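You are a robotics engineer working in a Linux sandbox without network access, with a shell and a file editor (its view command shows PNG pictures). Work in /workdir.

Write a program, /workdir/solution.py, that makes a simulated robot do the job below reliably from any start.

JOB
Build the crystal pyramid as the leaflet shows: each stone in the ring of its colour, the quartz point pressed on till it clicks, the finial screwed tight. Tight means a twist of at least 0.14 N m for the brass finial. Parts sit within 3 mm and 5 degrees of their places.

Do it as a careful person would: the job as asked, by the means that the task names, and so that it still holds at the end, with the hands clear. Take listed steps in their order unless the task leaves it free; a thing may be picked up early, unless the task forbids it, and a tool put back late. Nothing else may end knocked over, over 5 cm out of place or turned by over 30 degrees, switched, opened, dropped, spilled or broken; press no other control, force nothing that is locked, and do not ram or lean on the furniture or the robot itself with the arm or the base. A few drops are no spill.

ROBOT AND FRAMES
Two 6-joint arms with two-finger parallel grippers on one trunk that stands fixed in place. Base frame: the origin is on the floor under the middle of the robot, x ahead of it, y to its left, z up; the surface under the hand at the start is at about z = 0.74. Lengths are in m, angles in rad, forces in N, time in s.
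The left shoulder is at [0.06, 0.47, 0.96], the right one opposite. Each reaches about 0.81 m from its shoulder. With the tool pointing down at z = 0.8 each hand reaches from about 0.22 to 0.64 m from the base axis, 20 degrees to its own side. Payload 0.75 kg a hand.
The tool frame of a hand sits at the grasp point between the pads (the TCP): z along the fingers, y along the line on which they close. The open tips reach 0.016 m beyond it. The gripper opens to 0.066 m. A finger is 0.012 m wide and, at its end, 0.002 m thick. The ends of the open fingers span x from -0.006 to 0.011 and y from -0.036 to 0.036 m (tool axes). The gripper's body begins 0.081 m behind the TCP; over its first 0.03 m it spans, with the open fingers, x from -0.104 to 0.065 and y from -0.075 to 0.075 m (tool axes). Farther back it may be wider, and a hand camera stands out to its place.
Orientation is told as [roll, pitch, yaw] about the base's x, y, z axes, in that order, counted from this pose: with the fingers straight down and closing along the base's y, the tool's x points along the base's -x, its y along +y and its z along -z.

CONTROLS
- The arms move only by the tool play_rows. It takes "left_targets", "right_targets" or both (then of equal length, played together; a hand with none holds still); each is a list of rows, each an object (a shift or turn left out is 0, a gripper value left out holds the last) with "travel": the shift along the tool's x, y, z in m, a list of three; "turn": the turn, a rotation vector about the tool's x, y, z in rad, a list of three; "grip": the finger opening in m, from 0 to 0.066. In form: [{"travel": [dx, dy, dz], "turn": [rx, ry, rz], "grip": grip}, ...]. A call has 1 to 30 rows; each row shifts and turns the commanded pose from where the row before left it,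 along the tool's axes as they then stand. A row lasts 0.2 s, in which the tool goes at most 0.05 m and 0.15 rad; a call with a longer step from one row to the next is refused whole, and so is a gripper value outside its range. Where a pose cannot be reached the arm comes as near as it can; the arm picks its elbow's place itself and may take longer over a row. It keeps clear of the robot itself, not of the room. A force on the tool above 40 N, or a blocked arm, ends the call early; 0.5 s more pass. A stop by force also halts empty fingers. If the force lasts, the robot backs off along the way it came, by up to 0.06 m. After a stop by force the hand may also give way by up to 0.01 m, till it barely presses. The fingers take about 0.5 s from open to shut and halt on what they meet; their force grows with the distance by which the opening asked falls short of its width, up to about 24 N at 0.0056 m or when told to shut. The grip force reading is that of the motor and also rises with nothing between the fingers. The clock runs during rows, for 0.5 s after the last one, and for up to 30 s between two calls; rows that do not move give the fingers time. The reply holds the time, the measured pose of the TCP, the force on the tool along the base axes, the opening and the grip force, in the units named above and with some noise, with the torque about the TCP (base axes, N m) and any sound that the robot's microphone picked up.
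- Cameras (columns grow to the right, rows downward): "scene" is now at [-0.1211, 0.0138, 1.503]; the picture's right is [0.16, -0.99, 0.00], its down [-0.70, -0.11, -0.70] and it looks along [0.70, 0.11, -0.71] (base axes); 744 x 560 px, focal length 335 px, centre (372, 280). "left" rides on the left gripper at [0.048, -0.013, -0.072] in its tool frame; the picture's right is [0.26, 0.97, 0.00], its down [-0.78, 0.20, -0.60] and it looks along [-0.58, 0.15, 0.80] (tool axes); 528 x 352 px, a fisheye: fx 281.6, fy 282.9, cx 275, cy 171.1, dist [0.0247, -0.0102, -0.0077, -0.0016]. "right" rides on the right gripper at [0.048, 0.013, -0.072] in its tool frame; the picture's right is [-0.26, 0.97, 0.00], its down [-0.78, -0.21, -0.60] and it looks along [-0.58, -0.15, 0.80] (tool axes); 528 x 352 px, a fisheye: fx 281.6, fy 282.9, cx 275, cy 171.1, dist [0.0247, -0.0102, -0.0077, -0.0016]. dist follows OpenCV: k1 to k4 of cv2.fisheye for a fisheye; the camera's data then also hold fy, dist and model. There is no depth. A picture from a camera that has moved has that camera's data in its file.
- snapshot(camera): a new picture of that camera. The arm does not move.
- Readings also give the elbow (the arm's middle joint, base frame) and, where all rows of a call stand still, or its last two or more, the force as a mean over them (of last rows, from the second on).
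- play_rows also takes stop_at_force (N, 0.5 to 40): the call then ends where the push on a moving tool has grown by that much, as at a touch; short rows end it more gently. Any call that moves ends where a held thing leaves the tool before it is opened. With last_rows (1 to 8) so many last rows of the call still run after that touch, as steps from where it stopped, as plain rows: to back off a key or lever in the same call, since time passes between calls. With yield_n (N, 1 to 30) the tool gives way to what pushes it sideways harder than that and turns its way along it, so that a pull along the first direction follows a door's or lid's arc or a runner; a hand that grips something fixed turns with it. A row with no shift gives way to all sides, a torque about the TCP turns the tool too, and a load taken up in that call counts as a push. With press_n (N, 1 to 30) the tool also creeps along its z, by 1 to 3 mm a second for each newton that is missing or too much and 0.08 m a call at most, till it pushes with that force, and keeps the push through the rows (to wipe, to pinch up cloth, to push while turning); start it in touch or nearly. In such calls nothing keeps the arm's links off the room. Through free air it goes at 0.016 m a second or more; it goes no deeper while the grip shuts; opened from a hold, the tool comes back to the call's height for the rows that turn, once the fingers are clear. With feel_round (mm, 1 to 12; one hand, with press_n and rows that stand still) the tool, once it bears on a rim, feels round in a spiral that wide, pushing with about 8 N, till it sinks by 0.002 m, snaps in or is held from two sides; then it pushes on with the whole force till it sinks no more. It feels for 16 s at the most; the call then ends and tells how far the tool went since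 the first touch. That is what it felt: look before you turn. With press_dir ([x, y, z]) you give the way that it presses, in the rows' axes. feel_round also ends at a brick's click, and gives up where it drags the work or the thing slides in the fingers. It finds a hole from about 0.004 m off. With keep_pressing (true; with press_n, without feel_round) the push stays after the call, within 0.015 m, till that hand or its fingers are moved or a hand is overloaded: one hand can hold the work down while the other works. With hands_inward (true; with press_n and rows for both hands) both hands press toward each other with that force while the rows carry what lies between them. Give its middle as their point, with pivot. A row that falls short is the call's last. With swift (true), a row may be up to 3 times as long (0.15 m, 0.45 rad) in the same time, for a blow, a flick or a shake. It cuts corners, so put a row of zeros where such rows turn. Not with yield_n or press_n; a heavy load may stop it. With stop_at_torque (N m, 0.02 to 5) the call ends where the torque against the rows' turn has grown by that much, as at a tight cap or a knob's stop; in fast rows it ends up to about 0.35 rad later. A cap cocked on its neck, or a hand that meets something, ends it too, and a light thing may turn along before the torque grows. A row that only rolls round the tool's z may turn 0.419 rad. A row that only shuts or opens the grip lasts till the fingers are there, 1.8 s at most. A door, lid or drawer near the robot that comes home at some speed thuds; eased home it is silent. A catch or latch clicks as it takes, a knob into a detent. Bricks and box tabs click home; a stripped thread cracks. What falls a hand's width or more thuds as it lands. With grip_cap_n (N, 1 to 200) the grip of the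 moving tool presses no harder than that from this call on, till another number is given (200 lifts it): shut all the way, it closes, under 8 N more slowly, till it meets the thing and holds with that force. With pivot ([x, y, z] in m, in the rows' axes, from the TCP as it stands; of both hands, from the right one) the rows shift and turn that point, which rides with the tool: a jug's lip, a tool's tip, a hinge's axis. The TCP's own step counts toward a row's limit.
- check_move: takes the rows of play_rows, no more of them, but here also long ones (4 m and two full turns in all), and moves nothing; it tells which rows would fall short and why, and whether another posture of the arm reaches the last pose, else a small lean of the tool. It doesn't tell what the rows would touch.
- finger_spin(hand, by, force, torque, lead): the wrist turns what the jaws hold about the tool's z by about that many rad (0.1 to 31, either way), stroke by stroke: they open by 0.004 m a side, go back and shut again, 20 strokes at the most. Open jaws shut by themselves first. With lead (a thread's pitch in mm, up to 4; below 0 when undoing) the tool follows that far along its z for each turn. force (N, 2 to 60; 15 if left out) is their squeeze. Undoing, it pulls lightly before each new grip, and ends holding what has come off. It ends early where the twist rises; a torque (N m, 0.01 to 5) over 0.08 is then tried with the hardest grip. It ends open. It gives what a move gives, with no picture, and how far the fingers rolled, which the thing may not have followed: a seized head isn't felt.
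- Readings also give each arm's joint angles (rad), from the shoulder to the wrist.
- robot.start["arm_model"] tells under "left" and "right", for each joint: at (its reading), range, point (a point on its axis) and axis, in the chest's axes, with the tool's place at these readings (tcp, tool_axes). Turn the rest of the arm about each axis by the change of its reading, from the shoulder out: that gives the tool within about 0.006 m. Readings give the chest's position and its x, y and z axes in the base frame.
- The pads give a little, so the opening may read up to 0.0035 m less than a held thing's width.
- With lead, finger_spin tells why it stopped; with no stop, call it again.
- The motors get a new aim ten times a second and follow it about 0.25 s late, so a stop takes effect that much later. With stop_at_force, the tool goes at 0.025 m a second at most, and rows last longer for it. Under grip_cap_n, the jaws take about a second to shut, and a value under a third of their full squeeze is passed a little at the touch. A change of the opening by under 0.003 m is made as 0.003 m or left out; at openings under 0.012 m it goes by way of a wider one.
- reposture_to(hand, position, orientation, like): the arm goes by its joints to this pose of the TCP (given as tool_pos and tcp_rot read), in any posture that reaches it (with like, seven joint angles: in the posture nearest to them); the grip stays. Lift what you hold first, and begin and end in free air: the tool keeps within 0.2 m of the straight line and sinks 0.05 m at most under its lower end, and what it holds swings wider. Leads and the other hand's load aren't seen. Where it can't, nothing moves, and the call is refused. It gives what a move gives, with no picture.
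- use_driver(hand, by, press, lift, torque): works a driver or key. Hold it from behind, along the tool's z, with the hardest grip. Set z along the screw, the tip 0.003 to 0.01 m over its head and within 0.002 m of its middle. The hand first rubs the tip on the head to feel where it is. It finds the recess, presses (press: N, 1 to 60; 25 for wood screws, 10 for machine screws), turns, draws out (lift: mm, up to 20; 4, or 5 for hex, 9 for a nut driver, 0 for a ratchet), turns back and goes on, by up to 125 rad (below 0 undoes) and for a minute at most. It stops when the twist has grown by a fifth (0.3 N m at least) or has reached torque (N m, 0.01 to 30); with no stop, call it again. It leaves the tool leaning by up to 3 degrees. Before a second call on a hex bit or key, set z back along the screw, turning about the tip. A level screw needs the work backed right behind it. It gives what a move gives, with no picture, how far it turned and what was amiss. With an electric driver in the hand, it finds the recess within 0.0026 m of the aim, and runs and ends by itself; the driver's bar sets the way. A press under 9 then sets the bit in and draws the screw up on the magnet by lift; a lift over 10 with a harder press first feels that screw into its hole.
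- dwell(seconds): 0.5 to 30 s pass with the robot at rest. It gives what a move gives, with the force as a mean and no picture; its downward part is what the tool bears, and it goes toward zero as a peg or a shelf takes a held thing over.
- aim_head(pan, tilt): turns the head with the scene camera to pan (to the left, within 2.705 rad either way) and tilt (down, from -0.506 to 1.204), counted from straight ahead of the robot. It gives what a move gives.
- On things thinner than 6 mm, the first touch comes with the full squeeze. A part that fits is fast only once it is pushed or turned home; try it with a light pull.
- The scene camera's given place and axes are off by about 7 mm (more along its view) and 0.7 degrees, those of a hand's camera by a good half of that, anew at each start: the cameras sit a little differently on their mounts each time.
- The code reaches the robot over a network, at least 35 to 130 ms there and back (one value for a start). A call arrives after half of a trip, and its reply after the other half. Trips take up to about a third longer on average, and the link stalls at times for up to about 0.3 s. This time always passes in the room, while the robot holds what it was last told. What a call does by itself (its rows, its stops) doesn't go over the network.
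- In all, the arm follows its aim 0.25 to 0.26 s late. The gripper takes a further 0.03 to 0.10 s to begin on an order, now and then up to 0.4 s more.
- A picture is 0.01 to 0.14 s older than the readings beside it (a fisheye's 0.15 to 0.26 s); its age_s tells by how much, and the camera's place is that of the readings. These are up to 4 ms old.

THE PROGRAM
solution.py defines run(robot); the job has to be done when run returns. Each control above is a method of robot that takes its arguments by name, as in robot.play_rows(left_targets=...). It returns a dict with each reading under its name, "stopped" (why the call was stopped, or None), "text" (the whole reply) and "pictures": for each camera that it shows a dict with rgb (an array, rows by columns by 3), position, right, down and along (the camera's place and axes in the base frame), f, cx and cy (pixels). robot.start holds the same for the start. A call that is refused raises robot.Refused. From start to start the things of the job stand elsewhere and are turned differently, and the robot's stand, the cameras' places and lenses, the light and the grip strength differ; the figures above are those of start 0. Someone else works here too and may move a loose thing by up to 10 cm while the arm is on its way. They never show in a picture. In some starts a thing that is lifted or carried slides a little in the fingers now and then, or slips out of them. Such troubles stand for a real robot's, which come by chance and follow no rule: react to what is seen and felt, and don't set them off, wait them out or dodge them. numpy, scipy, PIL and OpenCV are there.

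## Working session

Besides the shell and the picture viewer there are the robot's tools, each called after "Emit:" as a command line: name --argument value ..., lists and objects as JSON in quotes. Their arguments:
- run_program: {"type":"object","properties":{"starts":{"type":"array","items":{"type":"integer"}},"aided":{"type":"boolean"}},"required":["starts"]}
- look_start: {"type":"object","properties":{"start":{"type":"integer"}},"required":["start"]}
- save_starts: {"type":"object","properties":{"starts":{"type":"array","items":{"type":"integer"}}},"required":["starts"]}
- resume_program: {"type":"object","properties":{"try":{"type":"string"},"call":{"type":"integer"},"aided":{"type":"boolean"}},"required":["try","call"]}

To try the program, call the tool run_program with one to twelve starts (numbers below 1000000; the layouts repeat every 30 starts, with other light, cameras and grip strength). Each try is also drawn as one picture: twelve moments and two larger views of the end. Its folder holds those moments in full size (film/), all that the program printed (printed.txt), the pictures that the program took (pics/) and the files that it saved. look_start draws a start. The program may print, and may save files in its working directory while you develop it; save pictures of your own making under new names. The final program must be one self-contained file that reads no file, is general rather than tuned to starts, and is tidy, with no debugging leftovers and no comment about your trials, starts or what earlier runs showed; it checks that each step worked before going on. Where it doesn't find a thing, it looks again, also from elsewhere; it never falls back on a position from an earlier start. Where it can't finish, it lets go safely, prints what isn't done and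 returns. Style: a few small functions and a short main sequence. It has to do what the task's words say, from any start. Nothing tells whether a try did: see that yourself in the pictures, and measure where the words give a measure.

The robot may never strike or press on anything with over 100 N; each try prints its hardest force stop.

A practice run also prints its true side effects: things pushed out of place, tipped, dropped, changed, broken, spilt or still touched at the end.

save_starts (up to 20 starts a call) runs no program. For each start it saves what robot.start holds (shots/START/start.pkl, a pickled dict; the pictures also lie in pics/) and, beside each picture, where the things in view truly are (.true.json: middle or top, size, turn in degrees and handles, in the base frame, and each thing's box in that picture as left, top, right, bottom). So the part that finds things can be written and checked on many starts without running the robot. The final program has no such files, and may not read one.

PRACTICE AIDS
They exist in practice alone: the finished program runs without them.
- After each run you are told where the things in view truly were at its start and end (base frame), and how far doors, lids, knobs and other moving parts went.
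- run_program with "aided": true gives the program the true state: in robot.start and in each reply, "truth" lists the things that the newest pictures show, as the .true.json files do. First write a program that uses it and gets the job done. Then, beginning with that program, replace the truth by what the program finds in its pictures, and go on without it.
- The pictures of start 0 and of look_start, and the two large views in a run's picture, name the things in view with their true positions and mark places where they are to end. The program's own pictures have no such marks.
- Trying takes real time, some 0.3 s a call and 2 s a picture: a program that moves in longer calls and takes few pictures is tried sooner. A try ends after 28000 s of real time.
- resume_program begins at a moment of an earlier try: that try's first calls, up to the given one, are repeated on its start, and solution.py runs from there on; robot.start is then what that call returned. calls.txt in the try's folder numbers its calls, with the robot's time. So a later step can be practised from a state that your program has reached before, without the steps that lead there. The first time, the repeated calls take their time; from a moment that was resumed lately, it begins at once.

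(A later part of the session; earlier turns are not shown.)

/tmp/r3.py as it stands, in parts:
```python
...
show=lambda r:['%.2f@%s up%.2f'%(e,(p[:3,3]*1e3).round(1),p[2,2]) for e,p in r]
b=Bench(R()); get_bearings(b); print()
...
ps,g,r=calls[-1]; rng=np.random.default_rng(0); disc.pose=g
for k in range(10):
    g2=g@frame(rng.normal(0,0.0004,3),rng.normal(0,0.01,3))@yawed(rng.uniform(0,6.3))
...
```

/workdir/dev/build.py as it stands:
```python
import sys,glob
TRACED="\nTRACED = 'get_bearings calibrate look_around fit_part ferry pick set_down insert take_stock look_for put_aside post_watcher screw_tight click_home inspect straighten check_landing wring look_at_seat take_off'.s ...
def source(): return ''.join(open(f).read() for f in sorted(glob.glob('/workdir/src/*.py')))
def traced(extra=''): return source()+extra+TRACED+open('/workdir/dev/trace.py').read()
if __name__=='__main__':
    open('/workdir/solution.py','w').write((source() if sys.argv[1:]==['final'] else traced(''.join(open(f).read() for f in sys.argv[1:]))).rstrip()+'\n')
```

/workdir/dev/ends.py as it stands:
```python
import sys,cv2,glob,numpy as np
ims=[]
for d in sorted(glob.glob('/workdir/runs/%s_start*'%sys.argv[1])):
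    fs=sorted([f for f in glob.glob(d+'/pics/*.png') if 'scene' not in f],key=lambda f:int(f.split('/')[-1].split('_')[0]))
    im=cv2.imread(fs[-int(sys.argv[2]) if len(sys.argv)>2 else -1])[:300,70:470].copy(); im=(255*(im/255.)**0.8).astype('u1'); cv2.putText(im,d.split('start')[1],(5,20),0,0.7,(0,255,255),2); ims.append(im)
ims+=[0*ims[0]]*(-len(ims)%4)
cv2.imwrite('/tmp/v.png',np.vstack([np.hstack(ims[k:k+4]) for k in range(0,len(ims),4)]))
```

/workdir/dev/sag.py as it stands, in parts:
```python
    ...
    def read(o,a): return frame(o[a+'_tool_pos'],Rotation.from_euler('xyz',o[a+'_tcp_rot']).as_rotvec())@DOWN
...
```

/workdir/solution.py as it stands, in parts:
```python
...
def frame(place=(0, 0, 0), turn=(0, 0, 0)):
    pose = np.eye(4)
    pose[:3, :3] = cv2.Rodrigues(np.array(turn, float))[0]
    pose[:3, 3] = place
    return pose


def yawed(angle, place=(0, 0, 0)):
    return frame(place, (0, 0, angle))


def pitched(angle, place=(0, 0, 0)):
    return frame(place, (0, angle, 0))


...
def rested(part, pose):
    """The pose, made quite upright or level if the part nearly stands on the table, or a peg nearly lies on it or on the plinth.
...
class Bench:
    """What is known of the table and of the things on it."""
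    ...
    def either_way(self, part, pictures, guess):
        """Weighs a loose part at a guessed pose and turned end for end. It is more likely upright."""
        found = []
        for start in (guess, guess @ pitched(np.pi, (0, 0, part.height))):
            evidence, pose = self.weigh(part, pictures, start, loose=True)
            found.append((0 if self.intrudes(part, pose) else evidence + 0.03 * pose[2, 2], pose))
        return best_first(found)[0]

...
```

```bash
cd /workdir; python3 - <<'E'
s=open('/tmp/r3.py').read()
s=s[:s.index('for k in range(10):')]+'''
Bench.either_way=ew
for k in range(8):
    g2=g@frame(rng.normal(0,0.0004,3),rng.normal(0,0.01,3))@yawed(rng.uniform(0,6.3))
    if k%2: g2=g2@pitched(np.pi,(0,0,disc.height))
    e,p=b.either_way(disc,ps,g2); print(show([(e,rested(disc,p))]),end=' ')
'''
open('/tmp/r4.py','w').write(s)
E
timeout 570 python3 /tmp/r4.py 2>&1 | tail -3 | cut -c1-500; python3 dev/build.py final; md5sum solution.py; wc -l solution.py; python3 -m pyflakes solution.py 2>&1 | head; diff solution.py old/final8.py | wc -l; awk 'length>150' solution.py | wc -l
```

```text
12 ['0.00@[196.4  44.4 882.2] up0.17'] ['0.18@[200.4  39.4 880.4] up0.36']
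2 ['0.00@[308.2 173.3 740.8] up1.00'] ['0.79@[310.3 173.8 739.2] up1.00']
['0.80@[310.2 173.9 740. ] up1.00'] ['0.79@[310.3 173.8 740. ] up1.00'] ['0.79@[310.3 173.8 740. ] up1.00'] ['0.79@[310.3 173.8 740. ] up1.00'] ['0.79@[310.3 173.8 740. ] up1.00'] ['0.77@[310.3 173.8 740. ] up1.00'] ['0.79@[310.3 173.8 740. ] up1.00'] ['0.80@[310.3 173.8 740. ] up1.00'] 
362e61148f71ca3adcbb22ff62e81ad4  solution.py
1962 solution.py
python3.13: No module named pyflakes
24
2
```

```bash
cd /workdir; cp -r src old/src9; cp solution.py old/final9.py
python3 -c "import ast;ast.parse(open('solution.py').read());print('ok')"; timeout 300 python3 dev/dry.py dev/lay.pkl 0 3 2>&1 | tail -4 | cut -c1-200
```

```text
ok
3 <dis Fl2.8/-10> <blu Fl2.0/-10> <pur Fl2.3/-10> S1.3/-10 r=0.43 [0.38 0.18]|sp 4.9/-10|di 3.3/10|co Fr3.2/10 2.4/0|qu Fr3.9/20 2.0/0|ta 3.9/-10|ta 3.4/-10|ta 2.9/10|ta 2.2/10|bl 4.7/20|pi 5.5/30|pu 
```

Emit:
run_program --starts '[210,211,212,213,214,215,216,217,218,219,220,221]'

```text
start 210: the program ran to its end; ended at 1656 s after 854 calls; force stops 0; side effects: none; picture: runs/025_start210/film.png
truly, at the start (base frame, m): walnut plinth middle [0.395, 0.044, 0.753], turned -90.0 degrees; tall copper post middle [0.482, 0.365, 0.803], turned -90.0 degrees; tall copper post middle [0.482, 0.325, 0.803], turned -90.0 degrees; tall copper post middle [0.482, 0.285, 0.803], turned -90.0 degrees; tall copper post middle [0.482, 0.245, 0.803], turned -90.0 degrees; short copper post middle [0.438, 0.345, 0.778], turned -90.0 degrees; short copper post middle [0.438, 0.305, 0.778], turned -90.0 degrees; short copper post middle [0.438, 0.265, 0.778], turned -90.0 degrees; short copper post middle [0.438, 0.225, 0.778], turned -90.0 degrees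; brass spindle middle [0.482, 0.205, 0.776], turned -90.0 degrees; black spiral disc middle [0.246, 0.113, 0.745], turned 10.0 degrees; copper coil middle [0.522, 0.162, 0.752], turned 11.0 degrees; purple stone middle [0.698, 0.287, 0.755], turned 57.0 degrees; green stone middle [0.519, 0.069, 0.755], turned 62.0 degrees; blue stone middle [0.213, 0.204, 0.755], turned -116.0 degrees; pink stone middle [0.255, 0.377, 0.755], turned 172.0 degrees
truly, at the end (base frame, m): walnut plinth middle [0.349, 0.072, 0.753], turned -87.0 degrees; tall copper post middle [0.391, 0.034, 0.806], turned 1.0 degrees; tall copper post middle [0.311, 0.03, 0.806], turned -137.0 degrees; tall copper post middle [0.307, 0.11, 0.806], turned 128.0 degrees; tall copper post middle [0.386, 0.114, 0.806], turned 38.0 degrees; short copper post middle [0.424, 0.004, 0.781], turned 138.0 degrees; short copper post middle [0.281, -0.003, 0.781], turned 48.0 degrees; short copper post middle [0.273, 0.14, 0.781], turned -41.0 degrees; short copper post middle [0.417, 0.148, 0.781], turned -132.0 degrees; black spiral disc middle [0.349, 0.072, 0.771], turned 14.0 degrees; copper coil middle [0.349, 0.072, 0.788], turned -61.0 degrees; purple stone middle [0.289, 0.069, 0.772], turned 179.0 degrees; green stone middle [0.352, 0.012, 0.772], turned 155.0 degrees; blue stone middle [0.408, 0.075, 0.772], turned -113.0 degrees; pink stone middle [0.346, 0.132, 0.772], turned -139.0 degrees; copper tie frame middle [0.349, 0.072, 0.806], turned -87.0 degrees
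The pyramid is built.

start 211: the program ran to its end; ended at 2088 s after 1084 calls; force stops 0; side effects: none; picture: runs/025_start211/film.png
truly, at the start (base frame, m): walnut plinth middle [0.474, -0.032, 0.753], turned -89.0 degrees; tall copper post middle [0.582, 0.315, 0.803], turned -90.0 degrees; tall copper post middle [0.582, 0.275, 0.803], turned -90.0 degrees; tall copper post middle [0.582, 0.235, 0.803], turned -90.0 degrees; tall copper post middle [0.582, 0.195, 0.803], turned -90.0 degrees; short copper post middle [0.538, 0.295, 0.778], turned -90.0 degrees; short copper post middle [0.538, 0.255, 0.778], turned -90.0 degrees; short copper post middle [0.538, 0.215, 0.778], turned -90.0 degrees; short copper post middle [0.538, 0.175, 0.778], turned -90.0 degrees; brass spindle middle [0.582, 0.155, 0.776], turned -90.0 degrees; black spiral disc middle [0.603, -0.246, 0.745], turned -92.0 degrees; copper coil middle [0.619, 0.073, 0.752], turned 79.0 degrees; purple stone middle [0.306, 0.049, 0.755], turned -135.0 degrees; green stone middle [0.61, -0.184, 0.755], turned 7.0 degrees; blue stone middle [0.38, 0.099, 0.755], turned -74.0 degrees; pink stone middle [0.477, 0.266, 0.755], turned 166.0 degrees
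truly, at the end (base frame, m): walnut plinth middle [0.385, 0.138, 0.753], turned -90.0 degrees; tall copper post middle [0.425, 0.098, 0.806], turned -126.0 degrees; tall copper post middle [0.345, 0.098, 0.806], turned 41.0 degrees; tall copper post middle [0.345, 0.178, 0.806], turned 125.0 degrees; tall copper post middle [0.425, 0.177, 0.806], turned 34.0 degrees; short copper post middle [0.456, 0.065, 0.781], turned -159.0 degrees; short copper post middle [0.312, 0.066, 0.781], turned 45.0 degrees; short copper post middle [0.313, 0.21, 0.781], turned -45.0 degrees; short copper post middle [0.457, 0.209, 0.781], turned -135.0 degrees; black spiral disc middle [0.385, 0.138, 0.771], turned -76.0 degrees; copper coil middle [0.385, 0.138, 0.788], turned 107.0 degrees; purple stone middle [0.325, 0.137, 0.772], turned -105.0 degrees; green stone middle [0.385, 0.078, 0.772], turned 67.0 degrees; blue stone middle [0.445, 0.137, 0.772], turned 151.0 degrees; pink stone middle [0.385, 0.198, 0.772], turned -15.0 degrees; copper tie frame middle [0.385, 0.138, 0.806], turned -1.0 degrees
Trouble: the finial has slipped out of the fingers.
Trouble: the finial has slipped out of the fingers.
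The pyramid is built.

start 212: the program ran to its end; ended at 2122 s after 1088 calls; force stops 2, the hardest at 45 N; side effects: none; picture: runs/025_start212/film.png
truly, at the start (base frame, m): walnut plinth middle [0.492, 0.095, 0.753], turned -92.0 degrees; tall copper post middle [0.632, 0.415, 0.803], turned -90.0 degrees; tall copper post middle [0.632, 0.375, 0.803], turned -90.0 degrees; tall copper post middle [0.632, 0.335, 0.803], turned -90.0 degrees; tall copper post middle [0.632, 0.295, 0.803], turned -90.0 degrees; short copper post middle [0.588, 0.395, 0.778], turned -90.0 degrees; short copper post middle [0.588, 0.355, 0.778], turned -90.0 degrees; short copper post middle [0.588, 0.315, 0.778], turned -90.0 degrees; short copper post middle [0.588, 0.275, 0.778], turned -90.0 degrees; brass spindle middle [0.632, 0.255, 0.776], turned -90.0 degrees; black spiral disc middle [0.718, 0.259, 0.745], turned 171.0 degrees; copper coil middle [0.333, -0.098, 0.752], turned 55.0 degrees; purple stone middle [0.463, 0.326, 0.755], turned -139.0 degrees; green stone middle [0.663, 0.167, 0.755], turned -63.0 degrees; blue stone middle [0.522, 0.284, 0.755], turned -138.0 degrees; pink stone middle [0.466, 0.242, 0.755], turned 60.0 degrees
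truly, at the end (base frame, m): walnut plinth middle [0.428, 0.154, 0.753], turned -93.0 degrees; tall copper post middle [0.466, 0.112, 0.806], turned 148.0 degrees; tall copper post middle [0.386, 0.116, 0.806], turned -104.0 degrees; tall copper post middle [0.39, 0.196, 0.806], turned 158.0 degrees; tall copper post middle [0.47, 0.191, 0.806], turned -39.0 degrees; short copper post middle [0.352, 0.086, 0.781], turned -49.0 degrees; short copper post middle [0.36, 0.229, 0.781], turned -48.0 degrees; short copper post middle [0.504, 0.221, 0.781], turned 131.0 degrees; black spiral disc middle [0.429, 0.154, 0.771], turned -103.0 degrees; copper coil middle [0.429, 0.154, 0.788], turned 2.0 degrees; purple stone middle [0.369, 0.157, 0.772], turned 143.0 degrees; green stone middle [0.425, 0.093, 0.772], turned 160.0 degrees; blue stone middle [0.488, 0.15, 0.772], turned -49.0 degrees; pink stone middle [0.432, 0.214, 0.772], turned 43.0 degrees; copper tie frame middle [0.428, 0.154, 0.806], turned -3.0 degrees; pointed copper roof middle [0.428, 0.154, 0.888], turned 87.0 degrees
Trouble: the pink stone has slipped out of the fingers.
Trouble: the pink stone sits askew in the fingers.
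The pyramid is built.

start 213: the program ran to its end; ended at 1831 s after 954 calls; force stops 0; side effects: none; picture: runs/025_start213/film.png
truly, at the start (base frame, m): walnut plinth middle [0.516, -0.015, 0.753], turned -95.0 degrees; tall copper post middle [0.582, 0.315, 0.803], turned -90.0 degrees; tall copper post middle [0.582, 0.275, 0.803], turned -90.0 degrees; tall copper post middle [0.582, 0.235, 0.803], turned -90.0 degrees; tall copper post middle [0.582, 0.195, 0.803], turned -90.0 degrees; short copper post middle [0.538, 0.295, 0.778], turned -90.0 degrees; short copper post middle [0.538, 0.255, 0.778], turned -90.0 degrees; short copper post middle [0.538, 0.215, 0.778], turned -90.0 degrees; short copper post middle [0.538, 0.175, 0.778], turned -90.0 degrees; brass spindle middle [0.582, 0.155, 0.776], turned -90.0 degrees; black spiral disc middle [0.355, 0.018, 0.745], turned 152.0 degrees; copper coil middle [0.424, -0.264, 0.752], turned 3.0 degrees; purple stone middle [0.433, 0.125, 0.755], turned 1.0 degrees; green stone middle [0.429, 0.362, 0.755], turned -67.0 degrees; blue stone middle [0.283, 0.163, 0.755], turned 75.0 degrees; pink stone middle [0.341, -0.122, 0.755], turned -131.0 degrees
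truly, at the end (base frame, m): walnut plinth middle [0.388, 0.178, 0.753], turned -93.0 degrees; tall copper post middle [0.426, 0.137, 0.806], turned -17.0 degrees; tall copper post middle [0.346, 0.14, 0.806], turned 40.0 degrees; tall copper post middle [0.349, 0.22, 0.806], turned 143.0 degrees; tall copper post middle [0.429, 0.217, 0.806], turned 31.0 degrees; short copper post middle [0.456, 0.103, 0.781], turned -108.0 degrees; short copper post middle [0.312, 0.11, 0.781], turned 28.0 degrees; short copper post middle [0.319, 0.254, 0.781], turned -39.0 degrees; black spiral disc middle [0.388, 0.178, 0.771], turned 42.0 degrees; copper coil middle [0.388, 0.178, 0.788], turned -149.0 degrees; purple stone middle [0.327, 0.182, 0.772], turned -16.0 degrees; green stone middle [0.385, 0.118, 0.772], turned 139.0 degrees; blue stone middle [0.448, 0.176, 0.772], turned 133.0 degrees; pink stone middle [0.39, 0.238, 0.772], turned -164.0 degrees; copper tie frame middle [0.388, 0.178, 0.806], turned 87.0 degrees; pointed copper roof middle [0.388, 0.178, 0.888], turned 87.0 degrees
Trouble: the tie frame has slipped out of the fingers.
The pyramid is built.

start 214: the program ran to its end; ended at 1651 s after 906 calls; force stops 0; side effects: none; picture: runs/025_start214/film.png
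truly, at the start (base frame, m): walnut plinth middle [0.5, -0.02, 0.753], turned -90.0 degrees; tall copper post middle [0.582, 0.315, 0.803], turned -90.0 degrees; tall copper post middle [0.582, 0.275, 0.803], turned -90.0 degrees; tall copper post middle [0.582, 0.235, 0.803], turned -90.0 degrees; tall copper post middle [0.582, 0.195, 0.803], turned -90.0 degrees; short copper post middle [0.538, 0.295, 0.778], turned -90.0 degrees; short copper post middle [0.538, 0.255, 0.778], turned -90.0 degrees; short copper post middle [0.538, 0.215, 0.778], turned -90.0 degrees; short copper post middle [0.538, 0.175, 0.778], turned -90.0 degrees; brass spindle middle [0.582, 0.155, 0.776], turned -90.0 degrees; black spiral disc middle [0.401, -0.172, 0.745], turned 85.0 degrees; copper coil middle [0.335, 0.119, 0.752], turned -7.0 degrees; purple stone middle [0.289, 0.123, 0.755], turned -107.0 degrees; green stone middle [0.481, 0.259, 0.755], turned 141.0 degrees; blue stone middle [0.362, 0.056, 0.755], turned -141.0 degrees; pink stone middle [0.585, 0.098, 0.755], turned 176.0 degrees
truly, at the end (base frame, m): walnut plinth middle [0.378, 0.133, 0.753], turned -91.0 degrees; tall copper post middle [0.417, 0.093, 0.806], turned -57.0 degrees; tall copper post middle [0.337, 0.093, 0.806], turned -146.0 degrees; tall copper post middle [0.338, 0.173, 0.806], turned 145.0 degrees; tall copper post middle [0.418, 0.173, 0.806], turned 45.0 degrees; short copper post middle [0.449, 0.06, 0.781], turned -139.0 degrees; short copper post middle [0.305, 0.062, 0.781], turned 44.0 degrees; short copper post middle [0.306, 0.206, 0.781], turned -46.0 degrees; short copper post middle [0.45, 0.204, 0.781], turned -136.0 degrees; black spiral disc middle [0.377,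 0.133, 0.771], turned 9.0 degrees; copper coil middle [0.377, 0.133, 0.788], turned -128.0 degrees; purple stone middle [0.318, 0.133, 0.772], turned -32.0 degrees; green stone middle [0.376, 0.073, 0.772], turned 139.0 degrees; blue stone middle [0.438, 0.132, 0.772], turned 81.0 degrees; pink stone middle [0.378, 0.193, 0.772], turned 115.0 degrees; copper tie frame middle [0.378, 0.133, 0.806], turned -91.0 degrees
The pyramid is built.

start 215: the program ran to its end; ended at 1713 s after 877 calls; force stops 1, the hardest at 47 N; side effects: none; picture: runs/025_start215/film.png
truly, at the start (base frame, m): walnut plinth middle [0.436, 0.034, 0.753], turned 168.0 degrees; tall copper post middle [0.532, 0.365, 0.803], turned -90.0 degrees; tall copper post middle [0.532, 0.325, 0.803], turned -90.0 degrees; tall copper post middle [0.532, 0.285, 0.803], turned -90.0 degrees; tall copper post middle [0.532, 0.245, 0.803], turned -90.0 degrees; short copper post middle [0.488, 0.345, 0.778], turned -90.0 degrees; short copper post middle [0.488, 0.305, 0.778], turned -90.0 degrees; short copper post middle [0.488, 0.265, 0.778], turned -90.0 degrees; short copper post middle [0.488, 0.225, 0.778], turned -90.0 degrees; brass spindle middle [0.532, 0.205, 0.776], turned -90.0 degrees; black spiral disc middle [0.391, 0.267, 0.745], turned 8.0 degrees; copper coil middle [0.279, 0.057, 0.752], turned 142.0 degrees; purple stone middle [0.461, 0.489, 0.755], turned -95.0 degrees; green stone middle [0.595, 0.106, 0.755], turned 129.0 degrees; blue stone middle [0.363, 0.432, 0.755], turned -30.0 degrees; pink stone middle [0.324, 0.201, 0.755], turned 172.0 degrees
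truly, at the end (base frame, m): walnut plinth middle [0.352, 0.077, 0.753], turned -176.0 degrees; tall copper post middle [0.315, 0.034, 0.806], turned -76.0 degrees; tall copper post middle [0.309, 0.114, 0.806], turned 150.0 degrees; tall copper post middle [0.389, 0.12, 0.806], turned 60.0 degrees; tall copper post middle [0.395, 0.04, 0.806], turned 172.0 degrees; short copper post middle [0.285, 0.001, 0.781], turned -56.0 degrees; short copper post middle [0.275, 0.144, 0.781], turned -42.0 degrees; short copper post middle [0.419, 0.154, 0.781], turned -132.0 degrees; short copper post middle [0.429, 0.01, 0.781], turned 153.0 degrees; black spiral disc middle [0.352, 0.077, 0.771], turned -165.0 degrees; copper coil middle [0.352, 0.077, 0.788], turned -22.0 degrees; purple stone middle [0.348, 0.137, 0.772], turned -93.0 degrees; green stone middle [0.292, 0.074, 0.772], turned 164.0 degrees; blue stone middle [0.356, 0.017, 0.772], turned 64.0 degrees; pink stone middle [0.412, 0.081, 0.772], turned 175.0 degrees; copper tie frame middle [0.352, 0.077, 0.806], turned 94.0 degrees
Trouble: the quartz point does not go home.
The pyramid is built.

start 216: the program ran to its end; ended at 1618 s after 826 calls; force stops 0; side effects: none; picture: runs/025_start216/film.png
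truly, at the start (base frame, m): walnut plinth middle [0.457, -0.006, 0.753], turned -84.0 degrees; tall copper post middle [0.532, 0.365, 0.803], turned -90.0 degrees; tall copper post middle [0.532, 0.325, 0.803], turned -90.0 degrees; tall copper post middle [0.532, 0.285, 0.803], turned -90.0 degrees; tall copper post middle [0.532, 0.245, 0.803], turned -90.0 degrees; short copper post middle [0.488, 0.345, 0.778], turned -90.0 degrees; short copper post middle [0.488, 0.305, 0.778], turned -90.0 degrees; short copper post middle [0.488, 0.265, 0.778], turned -90.0 degrees; short copper post middle [0.488, 0.225, 0.778], turned -90.0 degrees; brass spindle middle [0.532, 0.205, 0.776], turned -90.0 degrees; black spiral disc middle [0.298, 0.015, 0.745], turned -35.0 degrees; copper coil middle [0.598, -0.081, 0.752], turned -42.0 degrees; purple stone middle [0.685, 0.244, 0.755], turned -124.0 degrees; green stone middle [0.335, 0.27, 0.755], turned 18.0 degrees; blue stone middle [0.38, 0.216, 0.755], turned -54.0 degrees; pink stone middle [0.581, 0.299, 0.755], turned -104.0 degrees
truly, at the end (base frame, m): walnut plinth middle [0.344, 0.095, 0.753], turned -87.0 degrees; tall copper post middle [0.386, 0.057, 0.806], turned 14.0 degrees; tall copper post middle [0.306, 0.053, 0.806], turned -113.0 degrees; tall copper post middle [0.302, 0.133, 0.806], turned 128.0 degrees; tall copper post middle [0.382, 0.137, 0.806], turned 40.0 degrees; short copper post middle [0.419, 0.027, 0.781], turned -59.0 degrees; short copper post middle [0.275, 0.02, 0.781], turned 70.0 degrees; short copper post middle [0.269, 0.164, 0.781], turned -43.0 degrees; short copper post middle [0.413, 0.17, 0.781], turned -132.0 degrees; black spiral disc middle [0.344,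 0.095, 0.771], turned 12.0 degrees; copper coil middle [0.344, 0.095, 0.788], turned -8.0 degrees; purple stone middle [0.284, 0.092, 0.772], turned -123.0 degrees; green stone middle [0.346, 0.036, 0.772], turned 49.0 degrees; blue stone middle [0.404, 0.098, 0.772], turned -68.0 degrees; pink stone middle [0.342, 0.155, 0.772], turned -144.0 degrees; copper tie frame middle [0.344, 0.095, 0.806], turned 3.0 degrees
Trouble: the pink stone has moved.
The pyramid is built.

start 217: the program ran to its end; ended at 1567 s after 809 calls; force stops 0; side effects: none; picture: runs/025_start217/film.png
truly, at the start (base frame, m): walnut plinth middle [0.392, 0.057, 0.753], turned -92.0 degrees; tall copper post middle [0.482, 0.365, 0.803], turned -90.0 degrees; tall copper post middle [0.482, 0.325, 0.803], turned -90.0 degrees; tall copper post middle [0.482, 0.285, 0.803], turned -90.0 degrees; tall copper post middle [0.482, 0.245, 0.803], turned -90.0 degrees; short copper post middle [0.438, 0.345, 0.778], turned -90.0 degrees; short copper post middle [0.438, 0.305, 0.778], turned -90.0 degrees; short copper post middle [0.438, 0.265, 0.778], turned -90.0 degrees; short copper post middle [0.438, 0.225, 0.778], turned -90.0 degrees; brass spindle middle [0.482, 0.205, 0.776], turned -90.0 degrees; black spiral disc middle [0.215, 0.173, 0.745], turned 24.0 degrees; copper coil middle [0.396, 0.233, 0.752], turned -96.0 degrees; purple stone middle [0.552, 0.064, 0.755], turned 78.0 degrees; green stone middle [0.541, 0.245, 0.755], turned 164.0 degrees; blue stone middle [0.292, 0.266, 0.755], turned -77.0 degrees; pink stone middle [0.406, 0.464, 0.755], turned -128.0 degrees
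truly, at the end (base frame, m): walnut plinth middle [0.349, 0.072, 0.753], turned -87.0 degrees; tall copper post middle [0.391, 0.035, 0.806], turned -7.0 degrees; tall copper post middle [0.311, 0.03, 0.806], turned -141.0 degrees; tall copper post middle [0.306, 0.11, 0.806], turned 130.0 degrees; tall copper post middle [0.386, 0.115, 0.806], turned 41.0 degrees; short copper post middle [0.425, 0.004, 0.781], turned 139.0 degrees; short copper post middle [0.281, -0.003, 0.781], turned 66.0 degrees; short copper post middle [0.273, 0.14, 0.781], turned -41.0 degrees; short copper post middle [0.417, 0.148, 0.781], turned -131.0 degrees; black spiral disc middle [0.349, 0.072, 0.771], turned 169.0 degrees; copper coil middle [0.349, 0.072, 0.788], turned 170.0 degrees; purple stone middle [0.289, 0.068, 0.772], turned 111.0 degrees; green stone middle [0.351, 0.013, 0.772], turned -28.0 degrees; blue stone middle [0.408, 0.076, 0.772], turned 53.0 degrees; pink stone middle [0.345, 0.133, 0.772], turned 43.0 degrees; copper tie frame middle [0.348, 0.072, 0.806], turned 93.0 degrees
The pyramid is built.

start 218: the program ran to its end; ended at 2170 s after 1106 calls; force stops 0; side effects: none; picture: runs/025_start218/film.png
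truly, at the start (base frame, m): walnut plinth middle [0.55, 0.08, 0.753], turned -90.0 degrees; tall copper post middle [0.632, 0.415, 0.803], turned -90.0 degrees; tall copper post middle [0.632, 0.375, 0.803], turned -90.0 degrees; tall copper post middle [0.632, 0.335, 0.803], turned -90.0 degrees; tall copper post middle [0.632, 0.295, 0.803], turned -90.0 degrees; short copper post middle [0.588, 0.395, 0.778], turned -90.0 degrees; short copper post middle [0.588, 0.355, 0.778], turned -90.0 degrees; short copper post middle [0.588, 0.315, 0.778], turned -90.0 degrees; short copper post middle [0.588, 0.275, 0.778], turned -90.0 degrees; brass spindle middle [0.632, 0.255, 0.776], turned -90.0 degrees; black spiral disc middle [0.691, 0.194, 0.745], turned 170.0 degrees; copper coil middle [0.51, -0.098, 0.752], turned -7.0 degrees; purple stone middle [0.398, 0.167, 0.755], turned -76.0 degrees; green stone middle [0.531, 0.213, 0.755], turned -129.0 degrees; blue stone middle [0.522, 0.556, 0.755], turned 83.0 degrees; pink stone middle [0.435, 0.332, 0.755], turned -130.0 degrees
truly, at the end (base frame, m): walnut plinth middle [0.435, 0.201, 0.753], turned -91.0 degrees; tall copper post middle [0.474, 0.16, 0.806], turned 168.0 degrees; tall copper post middle [0.394, 0.162, 0.806], turned -99.0 degrees; tall copper post middle [0.395, 0.242, 0.806], turned -12.0 degrees; tall copper post middle [0.475, 0.24, 0.806], turned 99.0 degrees; short copper post middle [0.505, 0.127, 0.781], turned 177.0 degrees; short copper post middle [0.361, 0.131, 0.781], turned -91.0 degrees; short copper post middle [0.365, 0.275, 0.781], turned -46.0 degrees; short copper post middle [0.509, 0.271, 0.781], turned 149.0 degrees; black spiral disc middle [0.435, 0.201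, 0.771], turned -39.0 degrees; copper coil middle [0.434, 0.201, 0.788], turned -51.0 degrees; purple stone middle [0.374, 0.202, 0.772], turned -97.0 degrees; green stone middle [0.433, 0.141, 0.772], turned -14.0 degrees; blue stone middle [0.494, 0.199, 0.772], turned -78.0 degrees; pink stone middle [0.436, 0.261, 0.772], turned -116.0 degrees; copper tie frame middle [0.435, 0.2, 0.806], turned 179.0 degrees
Trouble: the place of the purple stone is out of reach.
Trouble: the pyramid frame has slipped out of the fingers.
The pyramid is built.

start 219: the program ran to its end; ended at 1602 s after 833 calls; force stops 0; side effects: none; picture: runs/025_start219/film.png
truly, at the start (base frame, m): walnut plinth middle [0.376, 0.219, 0.753], turned -175.0 degrees; tall copper post middle [0.582, 0.365, 0.803], turned -90.0 degrees; tall copper post middle [0.582, 0.325, 0.803], turned -90.0 degrees; tall copper post middle [0.582, 0.285, 0.803], turned -90.0 degrees; tall copper post middle [0.582, 0.245, 0.803], turned -90.0 degrees; short copper post middle [0.538, 0.345, 0.778], turned -90.0 degrees; short copper post middle [0.538, 0.305, 0.778], turned -90.0 degrees; short copper post middle [0.538, 0.265, 0.778], turned -90.0 degrees; short copper post middle [0.538, 0.225, 0.778], turned -90.0 degrees; brass spindle middle [0.582, 0.205, 0.776], turned -90.0 degrees; black spiral disc middle [0.582, -0.042, 0.745], turned 99.0 degrees; copper coil middle [0.574, 0.09, 0.752], turned -6.0 degrees; purple stone middle [0.619, 0.108, 0.755], turned 39.0 degrees; green stone middle [0.337, 0.353, 0.755], turned 47.0 degrees; blue stone middle [0.639, 0.237, 0.755], turned -100.0 degrees; pink stone middle [0.489, -0.075, 0.755], turned -122.0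 degrees
truly, at the end (base frame, m): walnut plinth middle [0.377, 0.219, 0.753], turned -175.0 degrees; tall copper post middle [0.34, 0.175, 0.806], turned -76.0 degrees; tall copper post middle [0.333, 0.255, 0.806], turned 135.0 degrees; tall copper post middle [0.413, 0.262, 0.806], turned 77.0 degrees; tall copper post middle [0.42, 0.183, 0.806], turned -82.0 degrees; short copper post middle [0.311, 0.141, 0.781], turned 101.0 degrees; short copper post middle [0.299, 0.284, 0.781], turned -38.0 degrees; short copper post middle [0.455, 0.153, 0.781], turned 110.0 degrees; black spiral disc middle [0.376, 0.219, 0.771], turned 14.0 degrees; copper coil middle [0.495, 0.134, 0.752], turned -7.0 degrees; purple stone middle [0.372, 0.278, 0.772], turned -16.0 degrees; green stone middle [0.317, 0.214, 0.772], turned 156.0 degrees; blue stone middle [0.382, 0.159, 0.772], turned -6.0 degrees; pink stone middle [0.437, 0.224, 0.772], turned -178.0 degrees; copper tie frame middle [0.377, 0.219, 0.806], turned -85.0 degrees; pointed copper roof middle [0.376, 0.219, 0.888], turned 5.0 degrees
Trouble: the coil is not in the fingers.
The pyramid is built.

start 220: the program ran to its end; ended at 1668 s after 885 calls; force stops 0; side effects: none; picture: runs/025_start220/film.png
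truly, at the start (base frame, m): walnut plinth middle [0.488, -0.023, 0.753], turned 173.0 degrees; tall copper post middle [0.532, 0.315, 0.803], turned -90.0 degrees; tall copper post middle [0.532, 0.275, 0.803], turned -90.0 degrees; tall copper post middle [0.532, 0.235, 0.803], turned -90.0 degrees; tall copper post middle [0.532, 0.195, 0.803], turned -90.0 degrees; short copper post middle [0.488, 0.295, 0.778], turned -90.0 degrees; short copper post middle [0.488, 0.255, 0.778], turned -90.0 degrees; short copper post middle [0.488, 0.215, 0.778], turned -90.0 degrees; short copper post middle [0.488, 0.175, 0.778], turned -90.0 degrees; brass spindle middle [0.532, 0.155, 0.776], turned -90.0 degrees; black spiral disc middle [0.228, 0.084, 0.745], turned 7.0 degrees; copper coil middle [0.291, 0.19, 0.752], turned -134.0 degrees; purple stone middle [0.324, -0.031, 0.755], turned -27.0 degrees; green stone middle [0.34, 0.11, 0.755], turned 21.0 degrees; blue stone middle [0.332, 0.331, 0.755], turned 93.0 degrees; pink stone middle [0.412, 0.307, 0.755], turned 129.0 degrees
truly, at the end (base frame, m): walnut plinth middle [0.343, 0.11, 0.753], turned 174.0 degrees; tall copper post middle [0.3, 0.074, 0.806], turned -86.0 degrees; tall copper post middle [0.307, 0.154, 0.806], turned 139.0 degrees; tall copper post middle [0.386, 0.146, 0.806], turned 28.0 degrees; tall copper post middle [0.379, 0.067, 0.806], turned -86.0 degrees; short copper post middle [0.264, 0.046, 0.781], turned 98.0 degrees; short copper post middle [0.278, 0.189, 0.781], turned -50.0 degrees; short copper post middle [0.421, 0.175, 0.781], turned -141.0 degrees; short copper post middle [0.408, 0.031, 0.781], turned 113.0 degrees; black spiral disc middle [0.343, 0.11,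 0.771], turned 90.0 degrees; copper coil middle [0.343, 0.11, 0.788], turned -156.0 degrees; purple stone middle [0.349, 0.171, 0.772], turned -139.0 degrees; green stone middle [0.283, 0.116, 0.772], turned 120.0 degrees; blue stone middle [0.336, 0.051, 0.772], turned 10.0 degrees; pink stone middle [0.403, 0.104, 0.772], turned -175.0 degrees; copper tie frame middle [0.343, 0.11, 0.806], turned 84.0 degrees
The pyramid is built.

start 221: the program ran to its end; ended at 1804 s after 916 calls; force stops 0; side effects: none; picture: runs/025_start221/film.png
truly, at the start (base frame, m): walnut plinth middle [0.501, -0.003, 0.753], turned 95.0 degrees; tall copper post middle [0.532, 0.315, 0.803], turned -90.0 degrees; tall copper post middle [0.532, 0.275, 0.803], turned -90.0 degrees; tall copper post middle [0.532, 0.235, 0.803], turned -90.0 degrees; tall copper post middle [0.532, 0.195, 0.803], turned -90.0 degrees; short copper post middle [0.488, 0.295, 0.778], turned -90.0 degrees; short copper post middle [0.488, 0.255, 0.778], turned -90.0 degrees; short copper post middle [0.488, 0.215, 0.778], turned -90.0 degrees; short copper post middle [0.488, 0.175, 0.778], turned -90.0 degrees; brass spindle middle [0.532, 0.155, 0.776], turned -90.0 degrees; black spiral disc middle [0.413, 0.288, 0.745], turned -7.0 degrees; copper coil middle [0.255, -0.298, 0.752], turned 4.0 degrees; purple stone middle [0.444, 0.433, 0.755], turned 43.0 degrees; green stone middle [0.358, 0.149, 0.755], turned -80.0 degrees; blue stone middle [0.309, 0.13, 0.755], turned 93.0 degrees; pink stone middle [0.239, -0.068, 0.755], turned 124.0 degrees
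truly, at the end (base frame, m): walnut plinth middle [0.341, 0.113, 0.753], turned 91.0 degrees; tall copper post middle [0.3, 0.152, 0.806], turned -171.0 degrees; tall copper post middle [0.38, 0.153, 0.806], turned 51.0 degrees; tall copper post middle [0.382, 0.073, 0.806], turned -15.0 degrees; tall copper post middle [0.302, 0.072, 0.806], turned -140.0 degrees; short copper post middle [0.268, 0.184, 0.781], turned 123.0 degrees; short copper post middle [0.412, 0.185, 0.781], turned -119.0 degrees; short copper post middle [0.414, 0.042, 0.781], turned 149.0 degrees; short copper post middle [0.27, 0.039, 0.781], turned 33.0 degrees; black spiral disc middle [0.341, 0.112, 0.771], turned 24.0 degrees; copper coil middle [0.342, 0.112, 0.788], turned -114.0 degrees; purple stone middle [0.401, 0.114, 0.772], turned 169.0 degrees; green stone middle [0.34, 0.173, 0.772], turned 168.0 degrees; blue stone middle [0.282, 0.112, 0.772], turned 111.0 degrees; pink stone middle [0.342, 0.053, 0.772], turned 47.0 degrees; copper tie frame middle [0.341, 0.113, 0.806], turned -179.0 degrees
Trouble: the tie frame has slipped out of the fingers.
The pyramid is built.
```

```bash
cd /workdir; python3 dev/ends.py 025 2; ls runs/025_start219/pics/*.png | sed 's/.*\///; s/.png//' | tr '\n' ' ' | cut -c1-1100
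```

```text
000_left 000_right 000_scene 004_scene 007_right 009_right 011_right 014_right 016_right 019_right 021_right 026_left 028_left 031_left 033_left 036_left 038_left 041_left 045_left 048_left 050_left 053_left 057_right 060_right 062_right 065_right 067_scene 072_left 085_left 087_left 092_left 096_left 103_right 118_right 124_right 132_left 142_left 144_left 151_left 158_left 169_left 172_left 174_left 176_left 180_right 182_right 184_right 186_right 188_scene 190_left 192_left 194_left 198_left 200_left 202_left 209_right 222_right 228_right 236_left 245_left 248_left 258_left 263_left 275_left 277_left 283_left 287_left 290_left 303_left 305_left 309_left 313_left 320_left 331_left 333_left 338_left 339_left 341_left 343_left 347_left 351_left 357_left 370_left 372_left 376_left 381_left 388_left 400_left 402_left 406_left 408_left 410_left 417_left 425_right 436_right 442_right 450_left 462_left 464_left 471_left 478_left 489_left 491_left 498_left 503_left 516_left 518_left 525_left 532_left 545_left 547_left 551_left 555_left 563_left 574_left 576_left 580_left 584_left 590_left 
```

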